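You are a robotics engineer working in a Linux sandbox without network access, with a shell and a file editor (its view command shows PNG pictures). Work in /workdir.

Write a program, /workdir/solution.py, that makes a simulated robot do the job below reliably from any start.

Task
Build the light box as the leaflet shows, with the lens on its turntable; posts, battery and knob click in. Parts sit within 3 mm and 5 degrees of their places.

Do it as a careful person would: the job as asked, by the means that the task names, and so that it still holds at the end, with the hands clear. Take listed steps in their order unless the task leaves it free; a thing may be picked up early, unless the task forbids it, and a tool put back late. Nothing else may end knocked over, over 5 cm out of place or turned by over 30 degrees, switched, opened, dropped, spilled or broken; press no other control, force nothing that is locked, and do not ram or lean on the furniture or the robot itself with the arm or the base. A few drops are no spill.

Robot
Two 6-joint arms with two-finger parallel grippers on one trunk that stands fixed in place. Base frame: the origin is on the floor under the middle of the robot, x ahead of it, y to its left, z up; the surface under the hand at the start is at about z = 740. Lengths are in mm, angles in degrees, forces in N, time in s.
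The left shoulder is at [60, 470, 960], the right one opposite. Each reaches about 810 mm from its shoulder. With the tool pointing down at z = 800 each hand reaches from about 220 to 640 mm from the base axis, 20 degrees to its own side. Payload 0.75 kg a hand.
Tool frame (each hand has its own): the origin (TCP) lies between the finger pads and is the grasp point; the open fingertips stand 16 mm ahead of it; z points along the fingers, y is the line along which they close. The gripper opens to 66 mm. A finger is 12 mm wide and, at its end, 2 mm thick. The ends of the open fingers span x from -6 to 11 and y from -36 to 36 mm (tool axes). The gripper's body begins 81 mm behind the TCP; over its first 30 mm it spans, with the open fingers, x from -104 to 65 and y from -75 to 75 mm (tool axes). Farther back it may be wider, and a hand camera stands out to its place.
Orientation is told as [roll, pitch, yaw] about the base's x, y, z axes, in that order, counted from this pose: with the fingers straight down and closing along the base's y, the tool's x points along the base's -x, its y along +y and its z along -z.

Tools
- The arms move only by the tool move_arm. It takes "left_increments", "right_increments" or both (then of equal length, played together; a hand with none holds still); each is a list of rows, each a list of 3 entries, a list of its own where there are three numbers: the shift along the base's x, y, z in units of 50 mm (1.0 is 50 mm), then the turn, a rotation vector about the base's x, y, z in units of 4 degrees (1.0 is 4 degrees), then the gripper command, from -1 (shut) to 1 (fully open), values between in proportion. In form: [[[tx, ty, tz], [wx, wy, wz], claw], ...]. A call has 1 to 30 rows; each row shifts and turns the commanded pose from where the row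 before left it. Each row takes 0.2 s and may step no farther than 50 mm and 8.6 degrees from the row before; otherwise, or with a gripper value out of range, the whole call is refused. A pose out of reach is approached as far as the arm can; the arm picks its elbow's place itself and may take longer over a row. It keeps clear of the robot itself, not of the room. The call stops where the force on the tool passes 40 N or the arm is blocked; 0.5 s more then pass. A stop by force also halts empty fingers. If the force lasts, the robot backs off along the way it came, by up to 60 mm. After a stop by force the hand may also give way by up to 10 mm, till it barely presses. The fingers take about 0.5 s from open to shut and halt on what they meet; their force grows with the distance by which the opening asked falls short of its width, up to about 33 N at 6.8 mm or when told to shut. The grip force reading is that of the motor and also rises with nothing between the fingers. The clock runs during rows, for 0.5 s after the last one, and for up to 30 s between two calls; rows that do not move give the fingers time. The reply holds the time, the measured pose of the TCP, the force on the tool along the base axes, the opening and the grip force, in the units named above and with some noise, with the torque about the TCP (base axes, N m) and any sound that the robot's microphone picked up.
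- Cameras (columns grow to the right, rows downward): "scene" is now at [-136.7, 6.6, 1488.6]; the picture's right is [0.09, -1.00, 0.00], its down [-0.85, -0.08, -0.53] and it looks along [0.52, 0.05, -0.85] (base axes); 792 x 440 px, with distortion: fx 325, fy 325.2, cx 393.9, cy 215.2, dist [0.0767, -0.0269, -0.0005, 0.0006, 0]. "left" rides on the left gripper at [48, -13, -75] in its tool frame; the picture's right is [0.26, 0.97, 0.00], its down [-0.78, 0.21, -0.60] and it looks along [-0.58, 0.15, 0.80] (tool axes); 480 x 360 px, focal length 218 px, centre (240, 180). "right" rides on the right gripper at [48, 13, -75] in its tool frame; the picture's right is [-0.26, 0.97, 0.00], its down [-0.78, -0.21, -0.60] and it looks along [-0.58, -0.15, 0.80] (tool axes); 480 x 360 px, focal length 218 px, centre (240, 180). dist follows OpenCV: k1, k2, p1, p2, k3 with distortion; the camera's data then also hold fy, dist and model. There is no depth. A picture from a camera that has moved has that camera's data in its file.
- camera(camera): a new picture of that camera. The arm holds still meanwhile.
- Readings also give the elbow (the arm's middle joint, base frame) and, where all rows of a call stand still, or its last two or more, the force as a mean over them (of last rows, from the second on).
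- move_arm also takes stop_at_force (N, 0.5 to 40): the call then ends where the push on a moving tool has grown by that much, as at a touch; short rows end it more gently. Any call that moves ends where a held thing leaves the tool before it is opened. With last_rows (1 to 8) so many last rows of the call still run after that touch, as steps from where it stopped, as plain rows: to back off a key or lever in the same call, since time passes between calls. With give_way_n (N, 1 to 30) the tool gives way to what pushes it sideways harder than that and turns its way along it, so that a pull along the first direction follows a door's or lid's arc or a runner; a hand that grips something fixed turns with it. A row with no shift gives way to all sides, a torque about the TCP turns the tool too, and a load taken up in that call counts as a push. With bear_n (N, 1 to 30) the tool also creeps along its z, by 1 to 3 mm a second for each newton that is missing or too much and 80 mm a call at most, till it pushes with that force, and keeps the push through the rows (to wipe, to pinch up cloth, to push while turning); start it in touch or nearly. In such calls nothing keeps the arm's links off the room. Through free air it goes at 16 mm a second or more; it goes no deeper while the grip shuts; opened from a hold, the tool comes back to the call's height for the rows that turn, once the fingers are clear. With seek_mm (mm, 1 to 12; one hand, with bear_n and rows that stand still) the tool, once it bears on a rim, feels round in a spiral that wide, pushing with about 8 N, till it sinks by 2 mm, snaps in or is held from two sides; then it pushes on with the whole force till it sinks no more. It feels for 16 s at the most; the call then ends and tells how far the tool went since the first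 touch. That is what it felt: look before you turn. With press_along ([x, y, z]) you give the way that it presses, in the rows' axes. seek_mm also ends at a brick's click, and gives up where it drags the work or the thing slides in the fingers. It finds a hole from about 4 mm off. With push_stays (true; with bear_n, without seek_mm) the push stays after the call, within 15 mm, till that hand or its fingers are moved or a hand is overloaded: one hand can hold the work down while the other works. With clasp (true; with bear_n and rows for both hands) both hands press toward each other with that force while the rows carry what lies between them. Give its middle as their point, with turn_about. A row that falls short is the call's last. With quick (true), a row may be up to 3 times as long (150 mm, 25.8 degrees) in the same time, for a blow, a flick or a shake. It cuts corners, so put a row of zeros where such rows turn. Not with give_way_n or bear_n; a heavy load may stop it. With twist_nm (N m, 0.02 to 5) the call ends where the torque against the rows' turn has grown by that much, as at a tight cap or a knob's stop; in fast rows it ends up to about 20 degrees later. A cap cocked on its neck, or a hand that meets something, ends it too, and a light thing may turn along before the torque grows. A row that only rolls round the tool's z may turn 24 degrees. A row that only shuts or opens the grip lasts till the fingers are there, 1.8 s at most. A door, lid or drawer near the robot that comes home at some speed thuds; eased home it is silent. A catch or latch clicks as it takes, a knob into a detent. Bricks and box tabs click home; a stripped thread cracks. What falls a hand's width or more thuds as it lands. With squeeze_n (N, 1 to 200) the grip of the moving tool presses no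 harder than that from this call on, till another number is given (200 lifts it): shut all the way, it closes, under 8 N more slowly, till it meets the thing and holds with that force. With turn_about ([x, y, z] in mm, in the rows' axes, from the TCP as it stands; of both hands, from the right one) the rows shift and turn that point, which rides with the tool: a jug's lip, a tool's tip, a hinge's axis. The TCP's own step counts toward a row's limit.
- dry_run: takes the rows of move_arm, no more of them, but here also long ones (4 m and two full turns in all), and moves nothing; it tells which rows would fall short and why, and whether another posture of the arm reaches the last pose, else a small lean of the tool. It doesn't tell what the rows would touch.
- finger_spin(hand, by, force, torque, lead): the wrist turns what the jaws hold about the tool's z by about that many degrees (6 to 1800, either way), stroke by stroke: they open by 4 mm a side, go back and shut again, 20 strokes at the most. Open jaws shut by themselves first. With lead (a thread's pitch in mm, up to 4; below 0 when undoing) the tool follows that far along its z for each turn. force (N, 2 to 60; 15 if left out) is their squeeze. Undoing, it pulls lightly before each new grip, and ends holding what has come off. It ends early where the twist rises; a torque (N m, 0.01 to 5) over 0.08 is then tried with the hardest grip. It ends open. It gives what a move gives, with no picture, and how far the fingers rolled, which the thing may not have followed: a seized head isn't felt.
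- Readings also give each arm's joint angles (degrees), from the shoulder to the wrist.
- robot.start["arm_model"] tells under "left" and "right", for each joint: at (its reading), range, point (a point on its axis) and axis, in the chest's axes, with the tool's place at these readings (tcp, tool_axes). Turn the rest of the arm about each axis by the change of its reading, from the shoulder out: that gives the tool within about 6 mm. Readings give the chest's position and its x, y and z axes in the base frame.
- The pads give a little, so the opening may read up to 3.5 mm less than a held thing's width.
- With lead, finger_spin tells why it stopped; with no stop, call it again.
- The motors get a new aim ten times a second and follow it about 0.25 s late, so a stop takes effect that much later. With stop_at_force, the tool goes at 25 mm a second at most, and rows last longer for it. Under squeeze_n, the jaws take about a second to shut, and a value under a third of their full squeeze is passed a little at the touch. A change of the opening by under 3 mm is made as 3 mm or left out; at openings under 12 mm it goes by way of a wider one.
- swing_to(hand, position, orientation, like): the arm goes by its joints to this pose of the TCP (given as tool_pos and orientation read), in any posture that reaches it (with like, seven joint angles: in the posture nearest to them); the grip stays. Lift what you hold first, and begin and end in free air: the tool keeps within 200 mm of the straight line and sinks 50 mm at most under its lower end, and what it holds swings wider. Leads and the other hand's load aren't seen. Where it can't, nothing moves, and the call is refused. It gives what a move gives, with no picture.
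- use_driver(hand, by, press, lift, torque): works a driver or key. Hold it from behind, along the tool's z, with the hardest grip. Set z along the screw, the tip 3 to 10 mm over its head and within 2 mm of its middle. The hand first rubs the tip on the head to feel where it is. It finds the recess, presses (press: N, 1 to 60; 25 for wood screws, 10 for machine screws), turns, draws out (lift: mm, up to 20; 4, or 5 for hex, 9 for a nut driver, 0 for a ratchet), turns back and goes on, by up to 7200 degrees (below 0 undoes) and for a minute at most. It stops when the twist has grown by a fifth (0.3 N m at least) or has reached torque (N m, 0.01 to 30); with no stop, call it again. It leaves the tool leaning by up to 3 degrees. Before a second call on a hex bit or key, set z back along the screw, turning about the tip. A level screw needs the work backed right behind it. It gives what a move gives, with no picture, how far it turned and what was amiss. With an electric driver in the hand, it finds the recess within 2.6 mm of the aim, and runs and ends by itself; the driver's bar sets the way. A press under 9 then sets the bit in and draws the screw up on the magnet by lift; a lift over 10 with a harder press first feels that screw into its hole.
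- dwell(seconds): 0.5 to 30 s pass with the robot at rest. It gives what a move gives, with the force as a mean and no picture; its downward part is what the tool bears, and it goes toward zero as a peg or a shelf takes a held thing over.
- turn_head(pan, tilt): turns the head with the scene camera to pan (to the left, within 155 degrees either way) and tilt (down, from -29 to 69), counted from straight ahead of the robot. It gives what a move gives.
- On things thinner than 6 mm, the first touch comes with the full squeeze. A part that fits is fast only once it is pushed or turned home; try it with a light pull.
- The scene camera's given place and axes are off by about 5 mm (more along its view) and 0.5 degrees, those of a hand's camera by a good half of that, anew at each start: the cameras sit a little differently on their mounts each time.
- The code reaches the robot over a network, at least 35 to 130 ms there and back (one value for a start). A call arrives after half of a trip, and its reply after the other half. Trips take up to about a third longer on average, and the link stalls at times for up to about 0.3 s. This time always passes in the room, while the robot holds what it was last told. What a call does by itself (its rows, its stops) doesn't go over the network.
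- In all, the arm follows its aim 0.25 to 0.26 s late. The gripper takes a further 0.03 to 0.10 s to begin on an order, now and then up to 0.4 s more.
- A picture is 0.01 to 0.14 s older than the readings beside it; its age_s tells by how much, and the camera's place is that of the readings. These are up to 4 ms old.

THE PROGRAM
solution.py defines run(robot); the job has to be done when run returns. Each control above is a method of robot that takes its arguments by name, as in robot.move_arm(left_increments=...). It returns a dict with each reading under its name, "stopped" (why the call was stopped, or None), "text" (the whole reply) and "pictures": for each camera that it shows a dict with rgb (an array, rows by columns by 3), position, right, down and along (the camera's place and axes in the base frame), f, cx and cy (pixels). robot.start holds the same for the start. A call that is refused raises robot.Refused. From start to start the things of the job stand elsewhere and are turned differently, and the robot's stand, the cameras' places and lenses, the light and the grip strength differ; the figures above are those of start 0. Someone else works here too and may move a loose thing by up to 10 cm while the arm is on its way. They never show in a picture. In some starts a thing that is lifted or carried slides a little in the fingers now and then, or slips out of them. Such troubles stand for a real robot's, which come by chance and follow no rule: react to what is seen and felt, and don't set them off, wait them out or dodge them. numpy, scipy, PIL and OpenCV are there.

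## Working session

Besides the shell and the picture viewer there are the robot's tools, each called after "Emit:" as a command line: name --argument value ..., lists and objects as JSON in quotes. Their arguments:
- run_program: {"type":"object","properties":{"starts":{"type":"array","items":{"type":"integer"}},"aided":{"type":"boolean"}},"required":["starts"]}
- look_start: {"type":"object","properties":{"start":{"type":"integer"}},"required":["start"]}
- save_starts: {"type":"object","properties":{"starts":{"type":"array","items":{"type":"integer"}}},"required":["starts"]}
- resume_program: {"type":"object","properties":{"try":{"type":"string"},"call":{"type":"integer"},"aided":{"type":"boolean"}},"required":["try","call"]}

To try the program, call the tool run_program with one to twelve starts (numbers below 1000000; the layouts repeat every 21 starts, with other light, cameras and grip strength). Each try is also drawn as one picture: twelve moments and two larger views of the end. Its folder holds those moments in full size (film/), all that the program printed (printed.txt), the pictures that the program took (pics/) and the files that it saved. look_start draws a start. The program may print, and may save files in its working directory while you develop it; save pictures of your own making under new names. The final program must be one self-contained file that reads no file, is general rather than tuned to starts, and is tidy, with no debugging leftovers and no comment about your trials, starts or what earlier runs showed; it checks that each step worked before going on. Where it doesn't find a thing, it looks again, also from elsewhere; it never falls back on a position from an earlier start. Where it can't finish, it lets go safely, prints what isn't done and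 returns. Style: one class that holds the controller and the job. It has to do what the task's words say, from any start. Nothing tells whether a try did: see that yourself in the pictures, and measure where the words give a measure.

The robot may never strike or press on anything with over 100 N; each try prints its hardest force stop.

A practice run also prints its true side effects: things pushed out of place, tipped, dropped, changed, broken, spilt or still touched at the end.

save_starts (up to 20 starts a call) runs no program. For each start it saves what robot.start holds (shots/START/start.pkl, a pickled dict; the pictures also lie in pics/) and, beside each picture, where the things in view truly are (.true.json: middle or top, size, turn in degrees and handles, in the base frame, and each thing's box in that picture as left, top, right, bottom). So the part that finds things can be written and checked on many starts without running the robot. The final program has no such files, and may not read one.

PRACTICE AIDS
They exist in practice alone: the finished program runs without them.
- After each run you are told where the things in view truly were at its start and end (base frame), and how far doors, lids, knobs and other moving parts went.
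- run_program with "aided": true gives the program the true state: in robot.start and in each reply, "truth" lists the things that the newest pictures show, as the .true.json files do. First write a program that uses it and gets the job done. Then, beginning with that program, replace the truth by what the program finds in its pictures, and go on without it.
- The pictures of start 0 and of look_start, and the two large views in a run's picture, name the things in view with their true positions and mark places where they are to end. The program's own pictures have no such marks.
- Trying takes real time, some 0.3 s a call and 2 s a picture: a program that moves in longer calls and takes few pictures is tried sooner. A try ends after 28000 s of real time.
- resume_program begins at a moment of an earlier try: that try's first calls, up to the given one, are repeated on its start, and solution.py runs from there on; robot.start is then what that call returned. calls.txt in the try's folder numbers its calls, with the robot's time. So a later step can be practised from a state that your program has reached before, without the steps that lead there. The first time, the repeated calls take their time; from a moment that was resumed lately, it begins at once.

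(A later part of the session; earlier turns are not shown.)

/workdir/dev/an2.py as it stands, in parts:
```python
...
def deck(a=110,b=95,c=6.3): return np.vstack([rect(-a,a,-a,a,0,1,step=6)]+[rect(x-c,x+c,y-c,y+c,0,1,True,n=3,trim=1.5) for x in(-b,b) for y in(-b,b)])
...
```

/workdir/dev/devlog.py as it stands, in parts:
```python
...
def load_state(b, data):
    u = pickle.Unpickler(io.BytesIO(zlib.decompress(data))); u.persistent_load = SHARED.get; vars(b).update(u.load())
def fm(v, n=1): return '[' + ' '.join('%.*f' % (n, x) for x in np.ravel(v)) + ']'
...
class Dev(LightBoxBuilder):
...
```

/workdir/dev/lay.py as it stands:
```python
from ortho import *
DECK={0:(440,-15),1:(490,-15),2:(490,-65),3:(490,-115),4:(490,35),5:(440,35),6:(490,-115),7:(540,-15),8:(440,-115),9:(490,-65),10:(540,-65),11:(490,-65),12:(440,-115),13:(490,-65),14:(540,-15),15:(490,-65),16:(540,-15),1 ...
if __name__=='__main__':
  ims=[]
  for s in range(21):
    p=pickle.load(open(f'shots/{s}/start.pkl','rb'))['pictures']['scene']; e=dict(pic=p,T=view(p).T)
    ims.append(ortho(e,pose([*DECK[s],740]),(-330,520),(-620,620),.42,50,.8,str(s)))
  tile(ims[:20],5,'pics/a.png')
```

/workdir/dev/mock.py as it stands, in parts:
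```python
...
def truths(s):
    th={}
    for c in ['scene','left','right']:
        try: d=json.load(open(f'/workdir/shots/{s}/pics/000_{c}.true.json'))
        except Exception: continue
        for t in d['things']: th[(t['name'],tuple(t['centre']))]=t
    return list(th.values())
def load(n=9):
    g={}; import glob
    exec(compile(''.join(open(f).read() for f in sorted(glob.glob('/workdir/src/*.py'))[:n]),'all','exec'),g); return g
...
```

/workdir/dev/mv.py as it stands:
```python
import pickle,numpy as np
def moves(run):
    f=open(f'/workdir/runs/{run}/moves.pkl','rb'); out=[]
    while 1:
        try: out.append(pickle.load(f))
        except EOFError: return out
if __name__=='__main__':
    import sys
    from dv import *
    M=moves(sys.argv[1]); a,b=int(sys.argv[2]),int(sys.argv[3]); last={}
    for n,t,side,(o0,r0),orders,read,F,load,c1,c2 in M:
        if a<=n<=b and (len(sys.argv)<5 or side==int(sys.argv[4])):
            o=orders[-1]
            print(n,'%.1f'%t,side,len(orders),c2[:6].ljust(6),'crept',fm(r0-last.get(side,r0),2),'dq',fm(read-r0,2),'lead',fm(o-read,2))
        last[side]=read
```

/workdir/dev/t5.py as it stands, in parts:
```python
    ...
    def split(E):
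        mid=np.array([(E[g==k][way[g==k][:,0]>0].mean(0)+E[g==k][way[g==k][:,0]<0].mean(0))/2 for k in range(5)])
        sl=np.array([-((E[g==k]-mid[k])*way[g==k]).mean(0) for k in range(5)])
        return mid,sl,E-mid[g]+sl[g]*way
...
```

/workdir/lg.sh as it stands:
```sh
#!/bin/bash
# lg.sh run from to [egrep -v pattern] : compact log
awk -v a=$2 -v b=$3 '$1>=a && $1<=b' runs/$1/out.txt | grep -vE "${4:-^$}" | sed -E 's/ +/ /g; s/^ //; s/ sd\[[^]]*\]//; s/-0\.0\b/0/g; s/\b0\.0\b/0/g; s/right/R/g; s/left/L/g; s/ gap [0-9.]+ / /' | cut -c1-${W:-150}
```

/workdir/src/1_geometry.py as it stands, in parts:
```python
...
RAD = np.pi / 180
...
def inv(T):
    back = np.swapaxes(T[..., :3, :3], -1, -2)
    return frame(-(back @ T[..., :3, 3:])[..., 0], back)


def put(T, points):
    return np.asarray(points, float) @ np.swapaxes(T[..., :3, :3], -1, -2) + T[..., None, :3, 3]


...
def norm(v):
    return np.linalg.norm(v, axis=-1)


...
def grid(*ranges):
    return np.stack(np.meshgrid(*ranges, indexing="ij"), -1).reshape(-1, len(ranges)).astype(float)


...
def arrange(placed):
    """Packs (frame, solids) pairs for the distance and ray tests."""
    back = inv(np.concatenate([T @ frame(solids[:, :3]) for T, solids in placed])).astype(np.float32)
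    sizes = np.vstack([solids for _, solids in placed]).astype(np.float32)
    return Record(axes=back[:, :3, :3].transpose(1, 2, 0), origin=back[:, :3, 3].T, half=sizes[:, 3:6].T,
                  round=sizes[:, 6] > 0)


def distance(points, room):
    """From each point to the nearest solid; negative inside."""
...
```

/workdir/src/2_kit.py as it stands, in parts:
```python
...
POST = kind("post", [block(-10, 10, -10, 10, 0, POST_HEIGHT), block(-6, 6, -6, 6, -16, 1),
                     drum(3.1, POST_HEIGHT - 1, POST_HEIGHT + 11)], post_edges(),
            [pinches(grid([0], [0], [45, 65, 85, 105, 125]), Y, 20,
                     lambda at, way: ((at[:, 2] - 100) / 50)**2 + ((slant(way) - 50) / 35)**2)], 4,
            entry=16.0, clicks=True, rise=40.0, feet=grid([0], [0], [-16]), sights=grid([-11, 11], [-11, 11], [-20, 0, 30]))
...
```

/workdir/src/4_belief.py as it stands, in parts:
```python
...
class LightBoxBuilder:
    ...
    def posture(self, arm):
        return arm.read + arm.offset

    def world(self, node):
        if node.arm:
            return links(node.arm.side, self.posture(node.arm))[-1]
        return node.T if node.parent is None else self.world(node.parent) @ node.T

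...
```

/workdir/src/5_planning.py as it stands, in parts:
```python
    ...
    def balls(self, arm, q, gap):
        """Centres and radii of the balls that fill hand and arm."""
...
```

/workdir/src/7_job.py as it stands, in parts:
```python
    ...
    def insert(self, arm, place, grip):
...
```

```bash
cd /workdir && for s in 0 5 12 17 18; do echo "--- $s"; awk '/===== 8/{f=1} f' runs/014_start$s/out.txt | grep -E "creep|bear|=====|hand_over" | grep -B1 -E "bear|=====|hand_over" | grep -v "^--" | sed -E 's/ +/ /g; s/err \[[^]]*\] //; s/ F \[[^]]*\]//; s/ gap.*//; s/feet//; s/(left|right) //; s/^ ([0-9]+) [0-9]+/\1/' | cut -c1-60 | head -36 | paste -sd' ' | fold -w 4000; done
```

```text
--- 0
147 ===== 8 backdrop deck [436.9 -14.3 769.5 0.0 -0.0 0.3] 173 creep [95.4 86.3 145.3 95.9 -87.7 146.8] 175 bear 6 [96.8 93.7 139.3 97.6 -80.2 137.2] 177 creep [95.1 85.5 133.9 95.0 -88.5 135.2] 179 bear 6 [94.8 94.3 119.7 95.3 -79.7 115.8] 183 creep [97.3 81.9 22.0 101.0 -92.1 25.3] 184 bear 6 [96.0 82.6 21.5 100.3 -91.3 24.2] 185 bear 12 [95.2 84.1 13.9 99.2 -89.8 15.5] 186 creep [98.1 82.0 10.0 102.7 -91.9 14.4] 187 bear 6 [96.1 83.5 10.9 99.6 -90.5 13.4] 188 bear 12 [96.1 83.7 10.9 99.6 -90.3 13.4] 200 ===== 8 backdrop deck [437.1 -14.3 769.6 0.0 -0.1 0.3] 200 > hand_over cost3.2 pad[24 0 125] way[-0.79 0.00 -0.61] 232 creep [96.4 89.2 148.4 96.3 -84.8 146.6] 234 bear 6 [93.9 87.2 140.8 94.0 -86.8 141.2] 238 creep [97.3 88.8 137.7 96.3 -85.1 135.8] 240 bear 6 [93.1 85.0 121.5 93.9 -88.9 124.2] 245 creep [95.3 89.1 6.0 96.1 -84.9 4.2] 246 bear 6 [94.9 88.8 5.9 95.6 -85.2 4.2] 247 bear 12 [94.8 88.5 5.4 95.4 -85.5 4.0] 264 creep [95.9 86.9 141.6 95.0 -87.1 141.2] 266 bear 6 [94.0 85.9 140.5 94.2 -88.1 140.8] 293 creep [96.0 88.1 6.6 95.3 -85.8 4.8] 294 bear 6 [95.5 87.6 6.2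 95.1 -86.4 4.8] 295 bear 12 [94.7 86.5 4.7 95.0 -87.5 4.7] 296 creep [94.8 87.7 6.0 95.1 -86.3 4.8] 297 bear 6 [95.1 87.6 5.9 95.2 -86.4 4.7] 298 bear 12 [95.0 87.2 5.6 95.2 -86.8 4.7] 310 creep [95.5 87.9 140.8 96.2 -86.1 140.6] 312 bear 6 [91.0 86.5 126.1 93.1 -87.4 128.8] 318 creep [96.8 89.3 7.6 96.5 -84.7 6.0] 319 bear 6 [96.8 89.4 7.9 96.5 -84.6 6.0] 320 bear 12 [96.5 89.1 7.5 96.5 -84.9 5.9] 343 creep [96.1 87.8 7.5 96.1 -86.2 6.4] 344 bear 6 [95.8 87.9 7.8 95.2 -86.1 6.2] 345 bear 12 [95.6 87.9 7.7 95.3 -86.1 6.1]
--- 5
139 ===== 8 backdrop deck [439.0 39.3 769.3 -0.0 -0.0 0.8] 163 creep [95.1 85.4 139.7 94.6 -88.6 140.9] 165 bear 6 [94.4 86.7 138.9 94.5 -87.3 139.6] 181 creep [95.7 87.5 143.7 95.7 -86.5 144.1] 183 bear 6 [92.8 89.7 129.8 91.0 -84.3 126.2] 190 creep [95.3 86.4 -0.2 95.9 -87.6 1.1] 195 ===== 9 diffuser deck [439.8 39.3 769.3 -0.0 -0.0 0.8] 223 creep [-86.4 -96.6 109.2 87.6 -97.5 109.8] 224 bear 6 [-87.9 -94.7 100.8 86.1 -95.1 98.7] 227 creep [-83.4 -98.4 20.2 90.6 -99.1 23.4] 228 bear 6 [-85.6 -96.6 20.4 88.4 -97.1 20.8] 229 creep [-83.4 -97.9 20.3 90.6 -98.7 23.5] 230 bear 6 [-85.3 -96.4 20.4 88.7 -97.2 21.5] 231 creep [-83.0 -98.1 20.5 91.0 -99.5 24.3] 232 bear 6 [-84.8 -96.9 20.3 89.2 -98.1 21.9] 233 creep [-82.6 -98.0 20.3 91.4 -99.4 24.1] 234 bear 6 [-85.3 -96.4 20.2 88.7 -97.7 21.3] 235 creep [-82.7 -97.9 20.1 91.3 -99.6 23.9] 236 bear 6 [-84.8 -96.6 20.4 89.2 -97.9 21.5] 237 creep [-82.9 -96.5 20.1 91.1 -98.1 23.7] 238 bear 6 [-84.8 -96.4 20.3 89.2 -97.3 21.6] 239 creep [-82.3 -97.4 20.2 91.7 -99.5 24.0] 240 bear 6 [-84.3 -96.7 20.3 89.7 -98.3 21.6] 241 creep [-82.0 -96.8 20.1 91.9 -98.4 24.2] 242 bear 6 [-84.3 -96.5 20.5 89.6 -97.7 21.8] 256 creep [-84.9 -95.4 140.1 89.1 -94.4 140.8] 258 bear 6 [-84.6 -93.8 140.0 89.4 -93.0 139.9] 271 creep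 [-81.6 -94.5 138.1 92.3 -94.0 140.9] 273 bear 6 [-84.3 -94.1 139.1 89.7 -94.7 138.5] 293 creep [-82.4 -97.5 28.7 91.5 -99.1 34.8] 294 bear 6 [-85.9 -95.2 28.4 88.1 -95.5 29.8] 295 creep [-82.3 -96.7 28.4 91.6 -97.7 34.5] 296 bear 6 [-85.5 -95.5 28.6 88.4 -95.8 30.3] 297 creep [-82.1 -96.2 28.3 91.8 -97.1 34.7] 298 bear 6 [-85.4 -95.6 28.4 88.6 -95.8 30.5] 299 creep [-82.7 -97.2 28.4 91.2 -98.1 33.8]
--- 12
138 ===== 8 backdrop deck [445.7 -109.4 769.0 -0.0 -0.0 0.7] 144 creep  148 > hand_over cost3.5 pad[24 0 125] way[-0.79 0.00 -0.61] 176 creep [93.5 88.4 140.5 94.3 -85.6 140.4] 178 bear 6 [92.1 88.7 139.7 94.0 -85.3 139.8] 201 creep [97.2 87.9 8.5 96.8 -86.1 7.4] 202 bear 6 [96.6 87.9 8.4 95.4 -86.1 7.3] 203 bear 12 [96.5 87.6 8.2 95.5 -86.4 7.4] 216 creep [96.7 87.7 141.3 95.6 -86.3 140.4] 218 bear 6 [92.9 85.4 130.6 93.7 -88.5 132.5] 225 creep [97.7 87.5 9.6 96.7 -86.5 8.2] 226 bear 6 [97.6 87.0 9.2 96.6 -87.0 8.4] 227 bear 12 [97.3 86.8 9.1 96.6 -87.2 8.5] 244 creep [95.6 86.1 120.5 95.3 -87.9 120.0] 245 bear 6 [91.3 85.0 112.2 93.1 -89.0 113.2] 249 creep [97.1 87.2 10.6 96.4 -86.8 8.9] 250 bear 6 [96.2 86.6 10.0 95.2 -87.4 8.8] 251 bear 12 [95.9 86.3 9.8 95.2 -87.7 8.9] 267 creep [98.8 86.6 140.9 97.4 -87.4 139.9] 269 bear 6 [98.2 81.0 135.0 96.1 -93.0 135.3] 283 creep [96.0 87.6 131.8 96.3 -86.4 131.9] 285 bear 6 [92.0 85.6 119.3 93.5 -88.4 121.6] 289 creep [96.5 87.9 4.7 95.7 -86.1 3.8] 290 bear 6 [96.3 87.9 4.7 95.4 -86.1 3.8] 291 bear 12 [96.0 87.6 4.6 94.9 -86.4 4.0] 305 creep [100.4 87.0 141.6 98.8 -87.0 140.6] 307 bear 6 [96.0 86.5 141.5 95.9 -87.5 140.6] 325 creep [96.3 88.3 129.0 96.3 -85.7 129.2] 326 bear 6 [91.9 85.9 122.5 93.7 -88.1 123.7] 327 creep [96.0 87.1 111.8 96.3 -86.9 111.7] 328 bear 6 [91.3 85.5 106.1 93.1 -88.5 107.4] 329 creep [95.0 87.5 81.0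 96.0 -86.5 80.6] 330 bear 6 [92.7 85.5 75.5 93.9 -88.5 76.5] 333 creep [98.3 86.9 5.7 97.2 -87.1 5.1] 334 bear 6 [94.7 86.3 5.5 94.8 -87.7 5.3] 335 bear 12 [94.7 86.2 5.5 94.3 -87.8 5.3]
--- 17
149 ===== 8 backdrop deck [440.1 -165.7 769.1 0.0 -0.1 -0.3] 182 creep [96.5 -86.6 13.0 98.1 87.4 14.9] 183 bear 6 [95.3 -87.0 13.0 96.9 87.0 14.7] 184 bear 12 [95.4 -87.2 12.9 97.0 86.8 14.3] 195 creep [95.4 -86.8 136.6 95.8 87.2 137.0] 197 bear 6 [93.6 -88.5 129.8 93.5 85.5 128.1] 203 creep [96.7 -85.9 13.8 97.8 88.1 15.3] 204 bear 6 [95.0 -87.1 14.0 95.9 86.9 14.0] 205 creep [96.4 -85.6 13.8 97.4 88.4 15.6] 206 bear 6 [95.1 -86.5 13.9 96.2 87.5 14.8] 207 bear 12 [95.1 -86.7 13.9 96.3 87.3 14.5] 225 creep [96.6 -86.7 132.5 95.9 87.3 133.3] 227 bear 6 [95.6 -88.5 125.5 94.3 85.5 124.2] 231 creep [96.3 -85.9 14.9 97.7 88.0 16.8] 232 bear 6 [95.3 -86.5 15.0 96.7 87.5 16.3] 233 bear 12 [95.3 -86.9 14.9 96.9 87.1 16.0] 245 creep [95.8 -87.2 139.2 96.1 86.8 139.4] 247 bear 6 [94.4 -89.5 133.3 94.3 84.5 130.9] 250 creep [94.2 -88.5 120.4 95.2 85.5 120.4] 251 bear 6 [93.2 -90.6 114.4 93.7 83.3 112.3] 255 creep [94.7 -87.0 15.2 96.8 86.9 17.3] 256 bear 6 [94.4 -88.0 15.7 96.0 86.0 16.8] 257 bear 12 [94.4 -88.2 15.6 95.7 85.8 16.4] 270 creep [94.9 -85.4 140.2 96.5 88.6 140.9] 272 bear 6 [94.1 -85.3 140.3 96.3 88.7 139.5] 286 creep [97.7 -85.4 139.6 98.4 88.6 140.6] 288 bear 6 [97.7 -87.2 139.0 98.8 86.8 139.4] 309 creep [96.2 -84.8 15.7 98.0 89.1 18.6] 310 bear 6 [95.6 -86.1 15.8 96.5 87.9 16.8] 311 creep [96.7 -84.3 15.6 98.1 89.7 18.7] 312 bear 6 [96.0 -85.8 15.7 97.4 88.2 17.3] 313 creep [97.6 -84.3 15.7 99.4 89.7 19.0] 314 bear 6 [96.2 -85.8 15.8 97.9 88.1 17.4] 315 creep [98.1 -84.2 15.8 99.7 89.7 19.1] 316 bear 6 [96.3 -85.6 15.9 98.5 88.4 17.8] 317 creep [97.3 -84.2 15.7 99.1 89.8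 19.0]
--- 18
142 ===== 8 backdrop deck [440.9 -16.6 768.6 0.0 0.0 -0.4] 168 creep [96.1 86.7 142.4 95.7 -87.3 143.4] 170 bear 6 [93.4 88.5 124.9 92.2 -85.4 121.6] 175 creep [96.0 84.2 7.6 95.4 -89.8 10.6] 176 bear 6 [95.6 85.4 7.8 94.7 -88.6 9.5] 177 bear 12 [95.7 85.7 7.9 95.0 -88.3 9.3] 192 creep [94.5 85.7 140.0 95.7 -88.3 142.1] 194 bear 6 [91.9 83.8 139.3 91.4 -90.2 140.1] 208 creep [94.4 84.9 142.7 94.5 -89.1 144.3] 210 bear 6 [93.6 84.6 140.1 92.5 -89.4 142.0] 212 creep [95.3 85.1 138.8 94.7 -88.9 140.5] 214 bear 6 [94.3 85.3 137.8 93.2 -88.7 139.3] 231 creep [94.8 87.6 136.8 94.2 -86.4 136.4] 233 bear 6 [91.8 90.0 124.2 89.7 -84.0 121.0] 238 creep [95.6 86.6 9.9 95.9 -87.4 11.2] 239 bear 6 [95.3 87.3 10.1 94.9 -86.7 10.8] 240 bear 12 [95.2 87.5 10.1 94.4 -86.5 10.5] 254 creep [95.7 87.6 143.6 95.4 -86.4 144.1] 256 bear 6 [93.7 90.5 127.1 92.5 -83.4 123.3] 258 creep [96.4 87.1 117.9 96.2 -86.9 117.1] 259 bear 6 [93.7 89.6 105.8 92.0 -84.3 102.2] 262 creep [95.6 84.1 11.5 95.3 -89.9 13.8] 263 bear 6 [94.9 85.4 11.7 94.0 -88.6 12.3] 264 creep [95.3 83.9 11.5 94.6 -90.0 13.9] 265 bear 6 [95.1 84.5 11.6 94.5 -89.5 13.4] 266 bear 12 [95.0 84.7 11.7 94.4 -89.3 13.5] 279 creep [95.5 87.2 143.8 96.3 -86.8 143.7] 281 bear 6 [93.8 88.2 141.0 94.1 -85.8 140.3] 283 creep [94.9 87.3 140.2 95.7 -86.7 140.7] 285 bear 6 [94.4 87.3 140.3 94.7 -86.7 140.8] 299 creep [95.4 86.3 146.7 96.0 -87.7 147.6] 301 bear 6 [94.3 87.5 140.8 94.9 -86.5 140.0] 305 creep [94.5 87.5 136.9 93.4 -86.5 135.8] 307 bear 6 [93.7 88.2 121.5 93.3 -85.7 117.2] 312 creep [97.5 84.8 12.2 96.9 -89.2 13.9] 313 bear 6 [97.3 86.2 12.4 96.7 -87.8 12.3]
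```

```bash
cd /workdir && ls runs/014_start5/film runs/014_start18/film | head -40; cat dev/crop2.py | head -30; cat dev/dv.py
```

```text
runs/014_start18/film:
00_0s.png
01_18s.png
02_60s.png
03_84s.png
04_112s.png
05_159s.png
06_199s.png
07_288s.png
08_363s.png
09_456s.png
10_626s.png
11_694s.png

runs/014_start5/film:
00_0s.png
01_15s.png
02_44s.png
03_90s.png
04_120s.png
05_153s.png
06_199s.png
07_256s.png
08_326s.png
09_459s.png
10_566s.png
11_663s.png
"""crop2.py out run zoom cols name:n ... : gamma-brightened crops about a part with its believed edges"""
from dv import *
out,run,size,cols=sys.argv[1:5]; size=int(size); cols=int(cols); ims=[]
for a in sys.argv[5:]:
    name,n=a.split(':')[:2]; r=a.split(':')[2] if a.count(':')>1 else run
    b,v=replay(r,int(n)); v.dots=[]
    if v.arm: b.mask_fingers(v)
    ps=[p for p in b.parts if p.name.startswith(name)]; eye=b.world(v.camera)
    p=min(ps,key=lambda p:norm(put(b.world(p),[p.kind.middle])[0]-put(eye,[[0,0,120]])[0]))
    k=getattr(sys.modules['dv'],'KINDS'); p.edges=p.kind.edges
    b.fit(v,b.deck); b.fit(v,p,0)
    T=inv(b.world(v.camera))@b.world(p); e=b.edges_in_view(v,p,T); px=project(v,put(T,skin(p.solids[:1],10))); c=(px.min(0)+px.max(0))/2; half=int(np.ptp(px,axis=0).max()*.62)+3; c=c.round()
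    raw=picture(r,int(n))[1]['rgb']
    im=cv2.getRectSubPix(np.ascontiguousarray(raw[...,::-1]),(2*half+1,2*half+1),tuple(map(float,c))); z=size/(2*half+1); im=cv2.resize((255*(im/255)**.55).astype(np.uint8),(size,size),interpolation=cv2.INTER_CUBIC)
    for q in project(v,put(T,e[:,:3])): cv2.circle(im,tuple(((q-c+half+.5)*z-.5).round().astype(int).tolist()),1,(0,255,0),-1)
    if v.arm: im=np.ascontiguousarray(im[::-1,::-1])
    cv2.putText(im,n,(3,14),0,.5,(0,0,255),1); ims.append(im)
while len(ims)%cols: ims.append(ims[0]*0)
cv2.imwrite(out,np.vstack([np.hstack(ims[i:i+cols]) for i in range(0,len(ims),cols)]))
# offline: source + dev logger in this namespace
import sys,glob,pickle,json,time,numpy as np
sys.path.insert(0,'/workdir/dev')
exec(compile(''.join(open(f).read() for f in sorted(glob.glob('/workdir/src/*.py')))+open('/workdir/dev/devlog.py').read(),'all','exec'))
from lay import DECK
def picture(run,n):
    ns=sorted(int(f.split('/')[-1][:-4]) for f in glob.glob(f'/workdir/runs/{run}/st/[0-9]*.pkl')); fs=sorted(glob.glob(f'/workdir/runs/{run}/pics/*.png'),key=lambda f:int(f.split('/')[-1].split('_')[0]))
    f=fs[ns.index(n)-len(ns)]; d=json.load(open(f[:-4]+'.json')); d['rgb']=cv2.imread(f)[...,::-1]; return f.split('_')[-1][:-4],d
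def replay(run,n):
    """belief just after picture n was taken, and the view"""
    c,d=picture(run,n); st=pickle.load(open('/workdir/shots/0/start.pkl','rb'))
    b=Dev(Record(start=st,camera=lambda camera:dict(pictures={c:d}),n=n,truth=None))
    load_state(b,open(f'/workdir/runs/{run}/st/{n:03d}.pkl','rb').read())
    return b,b.take_picture({a.name:a for a in b.arms}.get(c))
```

View /workdir/runs/014_start5/film.png

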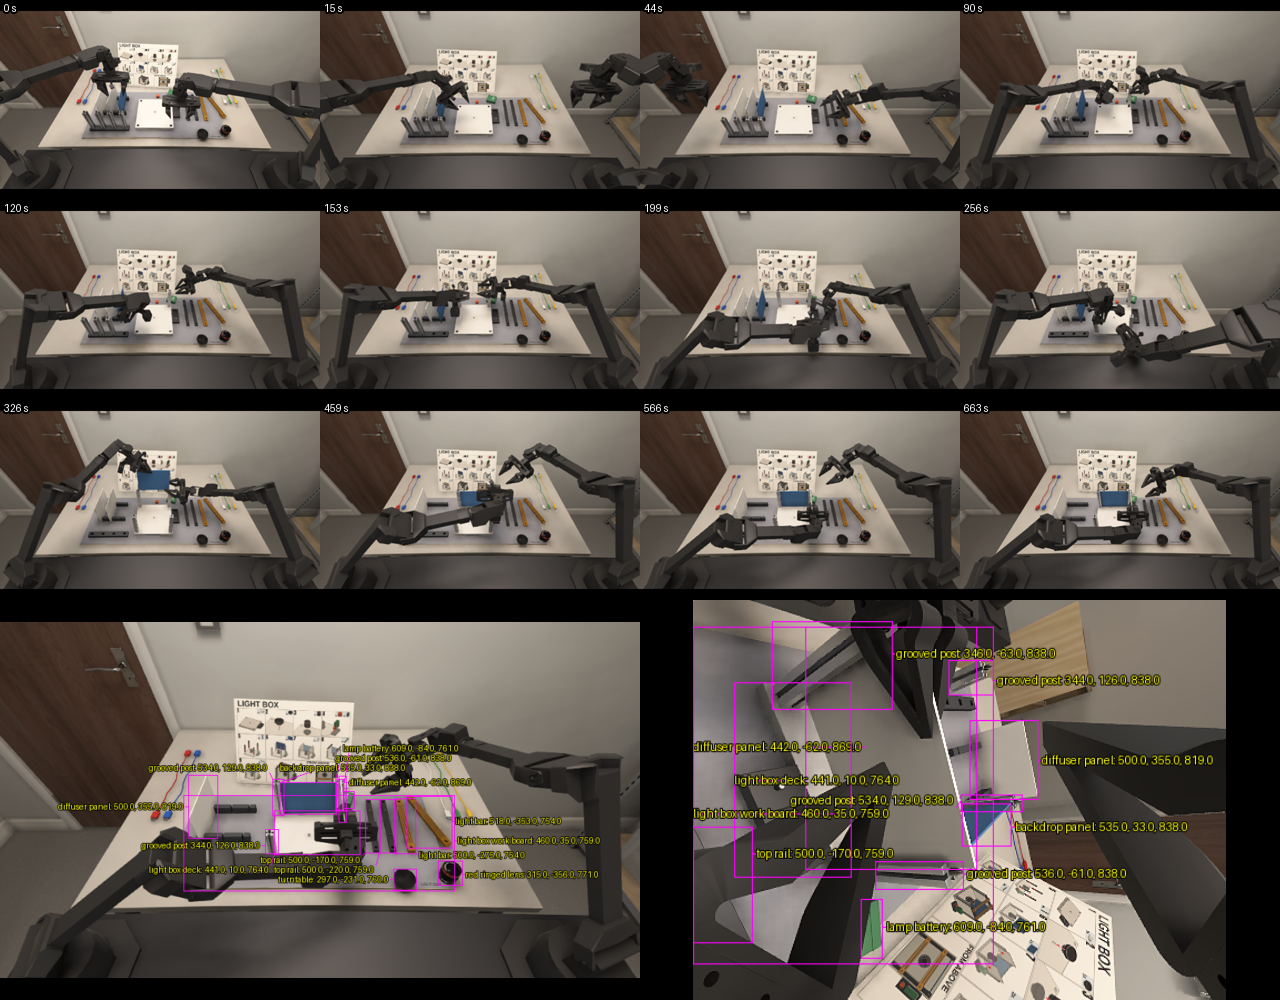

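```bash
cd /workdir/dev && cat > /tmp/d2.py <<'EOF'
import sys; sys.path.insert(0,'/workdir/dev')
from dv import *
from mv import moves
def state(run,n):
    ns=sorted(int(f.split('/')[-1][:-4]) for f in glob.glob(f'/workdir/runs/{run}/st/[0-9]*.pkl')); k=max(x for x in ns if x<=n)
    b=Dev(Record(start=pickle.load(open('/workdir/shots/0/start.pkl','rb')),n=n,truth=None)); load_state(b,open(f'/workdir/runs/{run}/st/{k:03d}.pkl','rb').read()); return b
for run,ns in [('0',[188,247,298,320]),('5',[190,242,298]),('12',[203,227,251,291,335]),('17',[184,233,316]),('18',[177,240,266])]:
    run='014_start'+run; M={m[0]:m for m in moves(run)}
    for n in ns:
        b=state(run,n); m=M[n]; arm=b.arms[m[2]>0]; arm.read=m[5]; T=b.world(arm.tool)
        posts=[p for p in b.parts if p.kind is POST]; p=min(posts,key=lambda p:norm(put(b.world(p),[[0,0,140]])[0]-put(T,[[0,0,-60]])[0]))
        rel=inv(T)@b.world(p); room=arrange([(b.world(p),p.solids)]); c,r=b.balls(arm,b.posture(arm),1.9); d=distance(c,room)-r
        print(run,n,'h%.0f'%put(inv(b.deck.T)@b.world(arm.load),[[0,0,0]])[0,2],'pin top',fm(put(rel,[[0,0,151]]),0),'top mid',fm(put(rel,[[0,0,140]]),0),'corners',fm(put(rel,grid([-10,10],[-10,10],[140]))[:,[0,2]],0),'clear %.1f'%d.min(),fm(arm.hand[d.argmin()],0),'F',fm(m[6],0))
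EOF
python3 /tmp/d2.py
```

```text
014_start0 188 h13 pin top [-33 4 -50] top mid [-42 4 -43] corners [-48 -51 -48 -51 -36 -35 -35 -36] clear 8.9 [-14 22 -60 18 1] F [2 -3 14]
014_start0 247 h5 pin top [-22 -1 -60] top mid [-31 -1 -54] corners [-25 -46 -25 -46 -37 -62 -37 -62] clear 2.0 [-11 -17 -43 14 -1] F [-2 -2 16]
014_start0 298 h5 pin top [-22 0 -59] top mid [-31 0 -53] corners [-25 -45 -25 -45 -37 -61 -37 -61] clear 2.2 [-11 17 -43 14 1] F [2 1 16]
014_start0 320 h7 pin top [-22 -2 -60] top mid [-31 -2 -54] corners [-25 -45 -25 -46 -36 -62 -36 -62] clear 1.5 [-11 -17 -43 14 -1] F [-1 -1 17]
014_start5 190 h1 pin top [-38 2 -67] top mid [-46 2 -59] corners [-53 -66 -53 -66 -39 -52 -39 -52] clear 11.1 [-14 22 -60 18 1] F [1 -0 5]
014_start5 242 h21 pin top [-19 1 -60] top mid [-29 1 -56] corners [-33 -66 -25 -47 -33 -65 -25 -47] clear 2.0 [-14 22 -60 18 1] F [4 -4 7]
014_start5 298 h30 pin top [-15 -0 -57] top mid [-26 -0 -55] corners [-28 -64 -23 -45 -28 -64 -23 -45] clear 0.3 [-14 -22 -60 18 -1] F [4 -9 7]
014_start12 203 h8 pin top [-23 -0 -60] top mid [-31 -0 -54] corners [-26 -46 -26 -46 -37 -62 -37 -62] clear 2.9 [-11 -17 -43 14 -1] F [3 -0 16]
014_start12 227 h9 pin top [-23 -1 -60] top mid [-32 -1 -53] corners [-26 -45 -26 -45 -37 -61 -37 -61] clear 2.5 [-11 -17 -43 14 -1] F [-3 -1 16]
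014_start12 251 h10 pin top [-22 0 -58] top mid [-31 0 -52] corners [-25 -44 -25 -44 -37 -60 -37 -60] clear 2.6 [-11 17 -43 14 1] F [1 2 12]
014_start12 291 h4 pin top [-24 -1 -61] top mid [-33 -1 -54] corners [-26 -46 -26 -46 -39 -62 -39 -62] clear 3.4 [-11 -17 -43 14 -1] F [-2 -2 17]
014_start12 335 h6 pin top [-24 2 -59] top mid [-32 1 -52] corners [-26 -44 -26 -44 -38 -60 -38 -60] clear 2.5 [-11 17 -43 14 1] F [1 2 12]
014_start17 184 h14 pin top [-19 -1 -59] top mid [-29 -1 -53] corners [-24 -45 -24 -44 -34 -62 -34 -62] clear 0.9 [-11 -17 -43 14 -1] F [2 -1 17]
014_start17 233 h15 pin top [-20 -1 -59] top mid [-30 -1 -54] corners [-25 -45 -25 -45 -35 -63 -35 -63] clear 2.1 [-11 -17 -43 14 -1] F [5 1 16]
014_start17 316 h17 pin top [-20 -1 -61] top mid [-30 -1 -56] corners [-26 -47 -25 -47 -34 -65 -34 -65] clear 2.3 [-14 -22 -60 18 -1] F [8 3 8]
014_start18 177 h9 pin top [-19 2 -48] top mid [-27 2 -41] corners [-34 -49 -33 -49 -22 -33 -21 -33] clear 1.8 [-11 17 -43 14 1] F [-1 0 17]
014_start18 240 h10 pin top [-19 1 -48] top mid [-28 1 -42] corners [-33 -50 -33 -50 -22 -33 -22 -34] clear 2.5 [-11 17 -43 14 1] F [-2 0 16]
014_start18 266 h12 pin top [-19 2 -49] top mid [-28 2 -43] corners [-33 -51 -33 -52 -23 -34 -23 -35] clear 2.0 [-11 17 -43 14 1] F [4 -2 17]
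```

```bash
cd /workdir/dev
cat > /tmp/d3.py <<'EOF'
import sys; sys.path.insert(0,'/workdir/dev')
from dv import *
import mock
for n in range(21):
    o='%2d %s '%(n,DECK[n])
    for t in mock.truths(n):
        if t['name'] in('dimmer knob','lamp battery'):
            c=np.array(t['centre'][:2]); o+=' | %s rel%s'%(t['name'][-4:],fm(c-DECK[n],0))
            for s in(470,-470):
                d=c-[60,s]; az=np.arctan2(d[1],d[0])/RAD
                if norm(d)<800: o+=' %s r%.0f'%('L' if s>0 else 'R',norm(d))+(' a%.0f'%((t['yaw']-az+180)%360-180) if 'batt' in t['name'] else '')
    print(o)
EOF
python3 /tmp/d3.py; sed -n 1,40p mock.py
```

```text
 0 (440, -15)  | tery rel[162 139] L r643 a-149 | knob rel[152 -112] L r800 R r633
 1 (490, -15)  | tery rel[181 -150] R r683 a28 | knob rel[123 164] L r639
 2 (490, -65)  | tery rel[154 17] L r781 a24 R r721 a-54 | knob rel[155 113] L r721 R r781
 3 (490, -115)  | tery rel[173 -39] R r681 a-34 | knob rel[180 -112] R r657
 4 (490, 35)  | tery rel[151 1] L r725 a-133 R r770 a149
 5 (440, 35)  | tery rel[168 -118] L r779 a-65 R r671 a-145 | knob rel[149 -16] L r695 R r720
 6 (490, -115)  | tery rel[64 150] L r658 a123 R r706 a36 | knob rel[184 35] R r727
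 7 (540, -15)  | tery rel[154 -144] R r706 a111 | knob rel[164 166] L r719
 8 (440, -115)  | tery rel[145 -40] R r612 a-137 | knob rel[193 224] L r677
 9 (490, -65)  | tery rel[77 155] L r634 a-145 R r755 a130 | knob rel[179 256] L r670
10 (540, -65)  | tery rel[169 -103] R r716 a179
11 (490, -65)  | tery rel[155 -64] R r677 a-24 | knob rel[217 -237] R r668
12 (440, -115)  | tery rel[180 -30] R r647 a-138 | knob rel[190 -134] R r611
13 (490, -65)  | tery rel[164 102] L r735 a-51 R r781 a-127 | knob rel[70 154] L r629 R r750
14 (540, -15)  | tery rel[150 105] L r736 a-156 | knob rel[83 137] L r662
15 (490, -65)  | tery rel[168 -131] R r658 a97 | knob rel[135 146] L r686 R r789
16 (540, -15)  | tery rel[157 -117] R r721 a62 | knob rel[147 107] L r732
17 (440, -165)  | tery rel[154 -111] R r568 a-7 | knob rel[104 153] L r683 R r666
18 (440, -15)  | tery rel[166 140] L r646 a-75 | knob rel[140 -6] L r715 R r687
19 (540, -65)  | tery rel[163 -147] R r693 a134
20 (490, -165)  | tery rel[138 128] L r761 a-112 R r714 a169 | knob rel[211 -228] R r646
import sys,time,pickle,json,numpy as np
sys.path.insert(0,'/workdir/dev')
from lay import DECK
def truths(s):
    th={}
    for c in ['scene','left','right']:
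        try: d=json.load(open(f'/workdir/shots/{s}/pics/000_{c}.true.json'))
        except Exception: continue
        for t in d['things']: th[(t['name'],tuple(t['centre']))]=t
    return list(th.values())
def load(n=9):
    g={}; import glob
    exec(compile(''.join(open(f).read() for f in sorted(glob.glob('/workdir/src/*.py'))[:n]),'all','exec'),g); return g
def populate(g,s,pull=(0,0)):
    globals().update(g)
    b=LightBoxBuilder(Record(start=pickle.load(open(f'/workdir/shots/{s}/start.pkl','rb'))))
    b.table=shift(*DECK[s%21],768); b.deck.T=shift(*pull)@b.table
    for sort,T in RACKED: b.new_part(sort,T,FIXED)
    K={'turntable':TURNTABLE,'red ringed lens':LENS,'dimmer knob':KNOB,'lamp battery':BATTERY,'top rail':RAIL,'light bar':BAR}
    for t in truths(s):
        k=K.get(t['name'])
        if not k: continue
        T=shift(t['centre'][0]-DECK[s%21][0],t['centre'][1]-DECK[s%21][1],0)@spin(Z,t['yaw']+(90 if k is RAIL else -90 if k is BATTERY else 0))@k.rests[0]@frame(-k.middle)
        b.new_part(k,settled(k,T)[0],FIXED)
    if not any(p.kind is KNOB for p in b.parts): b.new_part(KNOB,shift(150,-170,-20),FIXED)
    return b
```

```bash
cd /workdir && ./lg.sh 014_start3 0 31 "way|calib" | cut -c1-140; echo; ./lg.sh 014_start14 0 46 "way|calib|fit .* (deck|fingers)" | cut -c1-120 | head -40
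```

```text
4 7 fit scene deck n235 met1.00 chi3 [6.2 -1.1 -8.0 0.2 -0.3 0.6] 
4 7 > take_stock
5 7 fit scene deck n235 met1.00 chi0 [0.6 -0.1 -0.7 -0.1 -0.1 0] 
5 7 detect lens 0.50 [-108.0 -341.0 3.0] yaw0
5 7 detect light bar 0.92 [99.0 -293.0 -13.5] yaw0
5 7 detect light bar 0.90 [60.0 -365.0 -13.5] yaw178
5 7 detect battery 0.69 [180.0 -41.0 -7.0] yaw76
5 7 detect knob 0.72 [180.0 -113.0 -11.0] yaw0
5 7 detect rail 0.89 [60.0 -206.0 -14.0] yaw180
5 7 detect rail 0.81 [60.0 -254.0 -14.0] yaw0
5 7 detect turntable 0.38 [-153.0 -329.0 -1.2] yaw0
7 15 fit L fingers n45 met0.98 chi1 [0.6 1.1 -1.2 -0.1 0 0.2] 
7 15 fit L deck n200 met0.99 chi1 [-1.7 -4.7 5.4 -1.1 -0.3 0.8] 
9 21 fit L fingers n45 met0.84 chi0 [0 0 0 0 0 0.1] 
9 21 fit L deck n219 met1.00 chi1 [3.1 -0.4 0.3 -0.1 -0.5 0.1] 
11 27 fit L fingers n45 met0.98 chi0 [0 0 0 0 0 0] 
11 27 fit L deck n195 met0.98 chi2 [-1.2 -0.5 -1.4 -0.1 0 -0.3] 
14 37 fit R fingers n44 met0.98 chi2 [-2.1 0.4 -1.9 0.1 -0.3 -0.1] 
14 37 fit R deck n178 met0.97 chi3 [-7.5 -1.9 -5.5 -2.3 -1.2 1.0] 
16 43 fit R fingers n44 met0.75 chi0 [0 0 0 0 -0.1 0] 
16 43 fit R deck n220 met0.95 chi2 [-2.0 -1.2 -0.1 0.2 -0.1 -0.1] 
18 50 fit R fingers n44 met0.93 chi0 [0 0 0 0 0 0] 
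18 50 fit R deck n133 met0.95 chi6 [-0.3 -3.5 -3.0 -0.7 0.6 0.1] 
18 50 deck [486.9 -113.8 769.3 0 0 0.2]
18 50 ===== 0 turntable deck [486.9 -113.8 769.3 0 0 0.2]
18 50 > examine turntable
20 54 detect turntable 0.44 [-144.0 -311.0 -1.2] yaw0
20 54 fit R turntable n89 met0.37 REJECT chi8 [4.1 -4.1 1.6 9.4 6.7 0] err[-112.5 112.0 4.0] t15
22 58 fit R deck n145 met0.97 chi3 [-0.6 2.0 -0.4 -0.2 0.1 0.1] 
22 58 detect turntable 0.43 [-162.0 -326.0 -9.2] yaw0
22 58 fit R turntable n74 met0.20 REJECT chi18 [6.3 -1.3 1.9 -6.8 17.3 2.9] err[-127.5 137.2 1.4] t15
24 64 detect turntable 0.27 [-145.2 -338.0 -1.2] yaw0
24 64 detect turntable 0.35 [-127.2 -311.0 -1.2] yaw0
24 64 fit R turntable n66 met0.71 BOLD(0.26) chi20 [-6.5 -30.8 1.0 -0.2 0.2 0.2] err[-142.2 101.2 4.1] t15
24 64 fit R turntable n66 met0.71 chi0 [-0.1 -0.1 0 -0.1 0.1 0.2] err[-142.2 101.2 4.1] t15
27 73 fit R turntable n68 met0.22 REJECT chi1 [1.7 0.5 0 0 -0.1 -0.1] err[-142.2 101.2 4.1] t15
27 73 ## TROUBLE the turntable is not where it was
27 73 > recover
27 73 ===== 0 turntable deck [486.6 -113.3 770.2 0 0 0.2]
27 73 > examine turntable
29 75 detect turntable 0.34 [-148.2 -330.2 -1.2] yaw0
29 75 fit R turntable n66 met0.65 BOLD(0.31) chi33 [43.2 -0.8 -1.7 -0.3 -5.1 0.3] err[-132.4 75.8 2.3] t15
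29 75 fit R turntable n65 met0.64 chi0 [0.5 0 -0.5 0 -0.4 0.2] err[-132.4 75.4 1.8] t15
31 80 fit R turntable n64 met0.13 REJECT chi1 [-0.7 0.8 0.1 0 0.1 0.1] err[-132.4 75.4 1.8] t15
31 80 ## TROUBLE the turntable is not where it was
31 80 > recover
31 80 ===== 0 turntable deck [486.7 -113.5 770.1 0 0 0.2]
31 80 > examine turntable

4 7 > take_stock
5 7 detect lens 0.54 [-120.0 -293.0 3.0] yaw0
5 7 detect light bar 0.87 [57.0 -365.0 -13.5] yaw0
5 7 detect light bar 0.89 [57.0 -311.0 -13.5] yaw178
5 7 detect battery 0.80 [156.0 103.0 -7.0] yaw91
5 7 detect knob 0.73 [84.0 136.0 -11.0] yaw0
5 7 detect rail 0.86 [84.0 -263.0 -14.0] yaw5
5 7 detect rail 0.87 [57.0 -206.0 -14.0] yaw0
5 7 detect turntable 0.20 [-186.0 -8.0 -9.2] yaw0
20 55 deck [538.3 -13.3 767.3 0 0 0.2]
20 55 ===== 0 turntable deck [538.3 -13.3 767.3 0 0 0.2]
20 55 > search turntable
20 55 > take_stock
22 59 detect turntable 0.26 [-183.0 -5.0 -9.2] yaw0
24 65 detect turntable 0.93 [78.0 232.0 -1.2] yaw0
24 65 > examine turntable
26 70 detect turntable 0.22 [84.0 224.5 -1.2] yaw0
26 70 detect turntable 0.29 [-33.0 226.0 -1.2] yaw0
26 70 > search turntable
26 70 > take_stock
28 73 detect turntable 0.25 [-183.0 -8.0 -9.2] yaw0
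30 78 detect turntable 0.83 [81.0 232.0 -1.2] yaw0
30 78 > examine turntable
32 83 detect turntable 0.17 [76.5 230.5 -1.2] yaw0
32 83 detect turntable 0.45 [-30.0 226.0 -1.2] yaw0
32 83 fit L turntable n41 met0.07 REJECT chi1 [2.0 2.5 0.1 0 0 0] 
34 89 detect turntable 0.27 [-25.5 226.0 -1.2] yaw0
34 89 detect turntable 0.52 [36.0 292.0 -1.2] yaw0
34 89 fit L turntable n28 met0.33 REJECT chi1 [-0.4 -3.9 -0.1 0 0 0] 
36 93 detect turntable 0.21 [33.0 283.0 -1.2] yaw0
36 93 detect turntable 0.52 [-21.0 289.0 -1.2] yaw0
36 93 fit L turntable n44 met0.43 REJECT chi3 [5.7 3.0 1.3 1.1 0.9 0] 
36 93 > search turntable
36 93 > take_stock
38 97 detect turntable 0.24 [-183.0 -8.0 -9.2] yaw0
40 102 detect turntable 0.88 [81.0 232.0 -1.2] yaw0
40 102 > examine turntable
42 107 detect turntable 0.17 [70.5 232.0 -1.2] yaw0
42 107 detect turntable 0.34 [-36.0 226.0 -1.2] yaw0
42 107 fit L turntable n42 met0.05 REJECT chi3 [5.5 3.7 0.2 0 0 0] 
```

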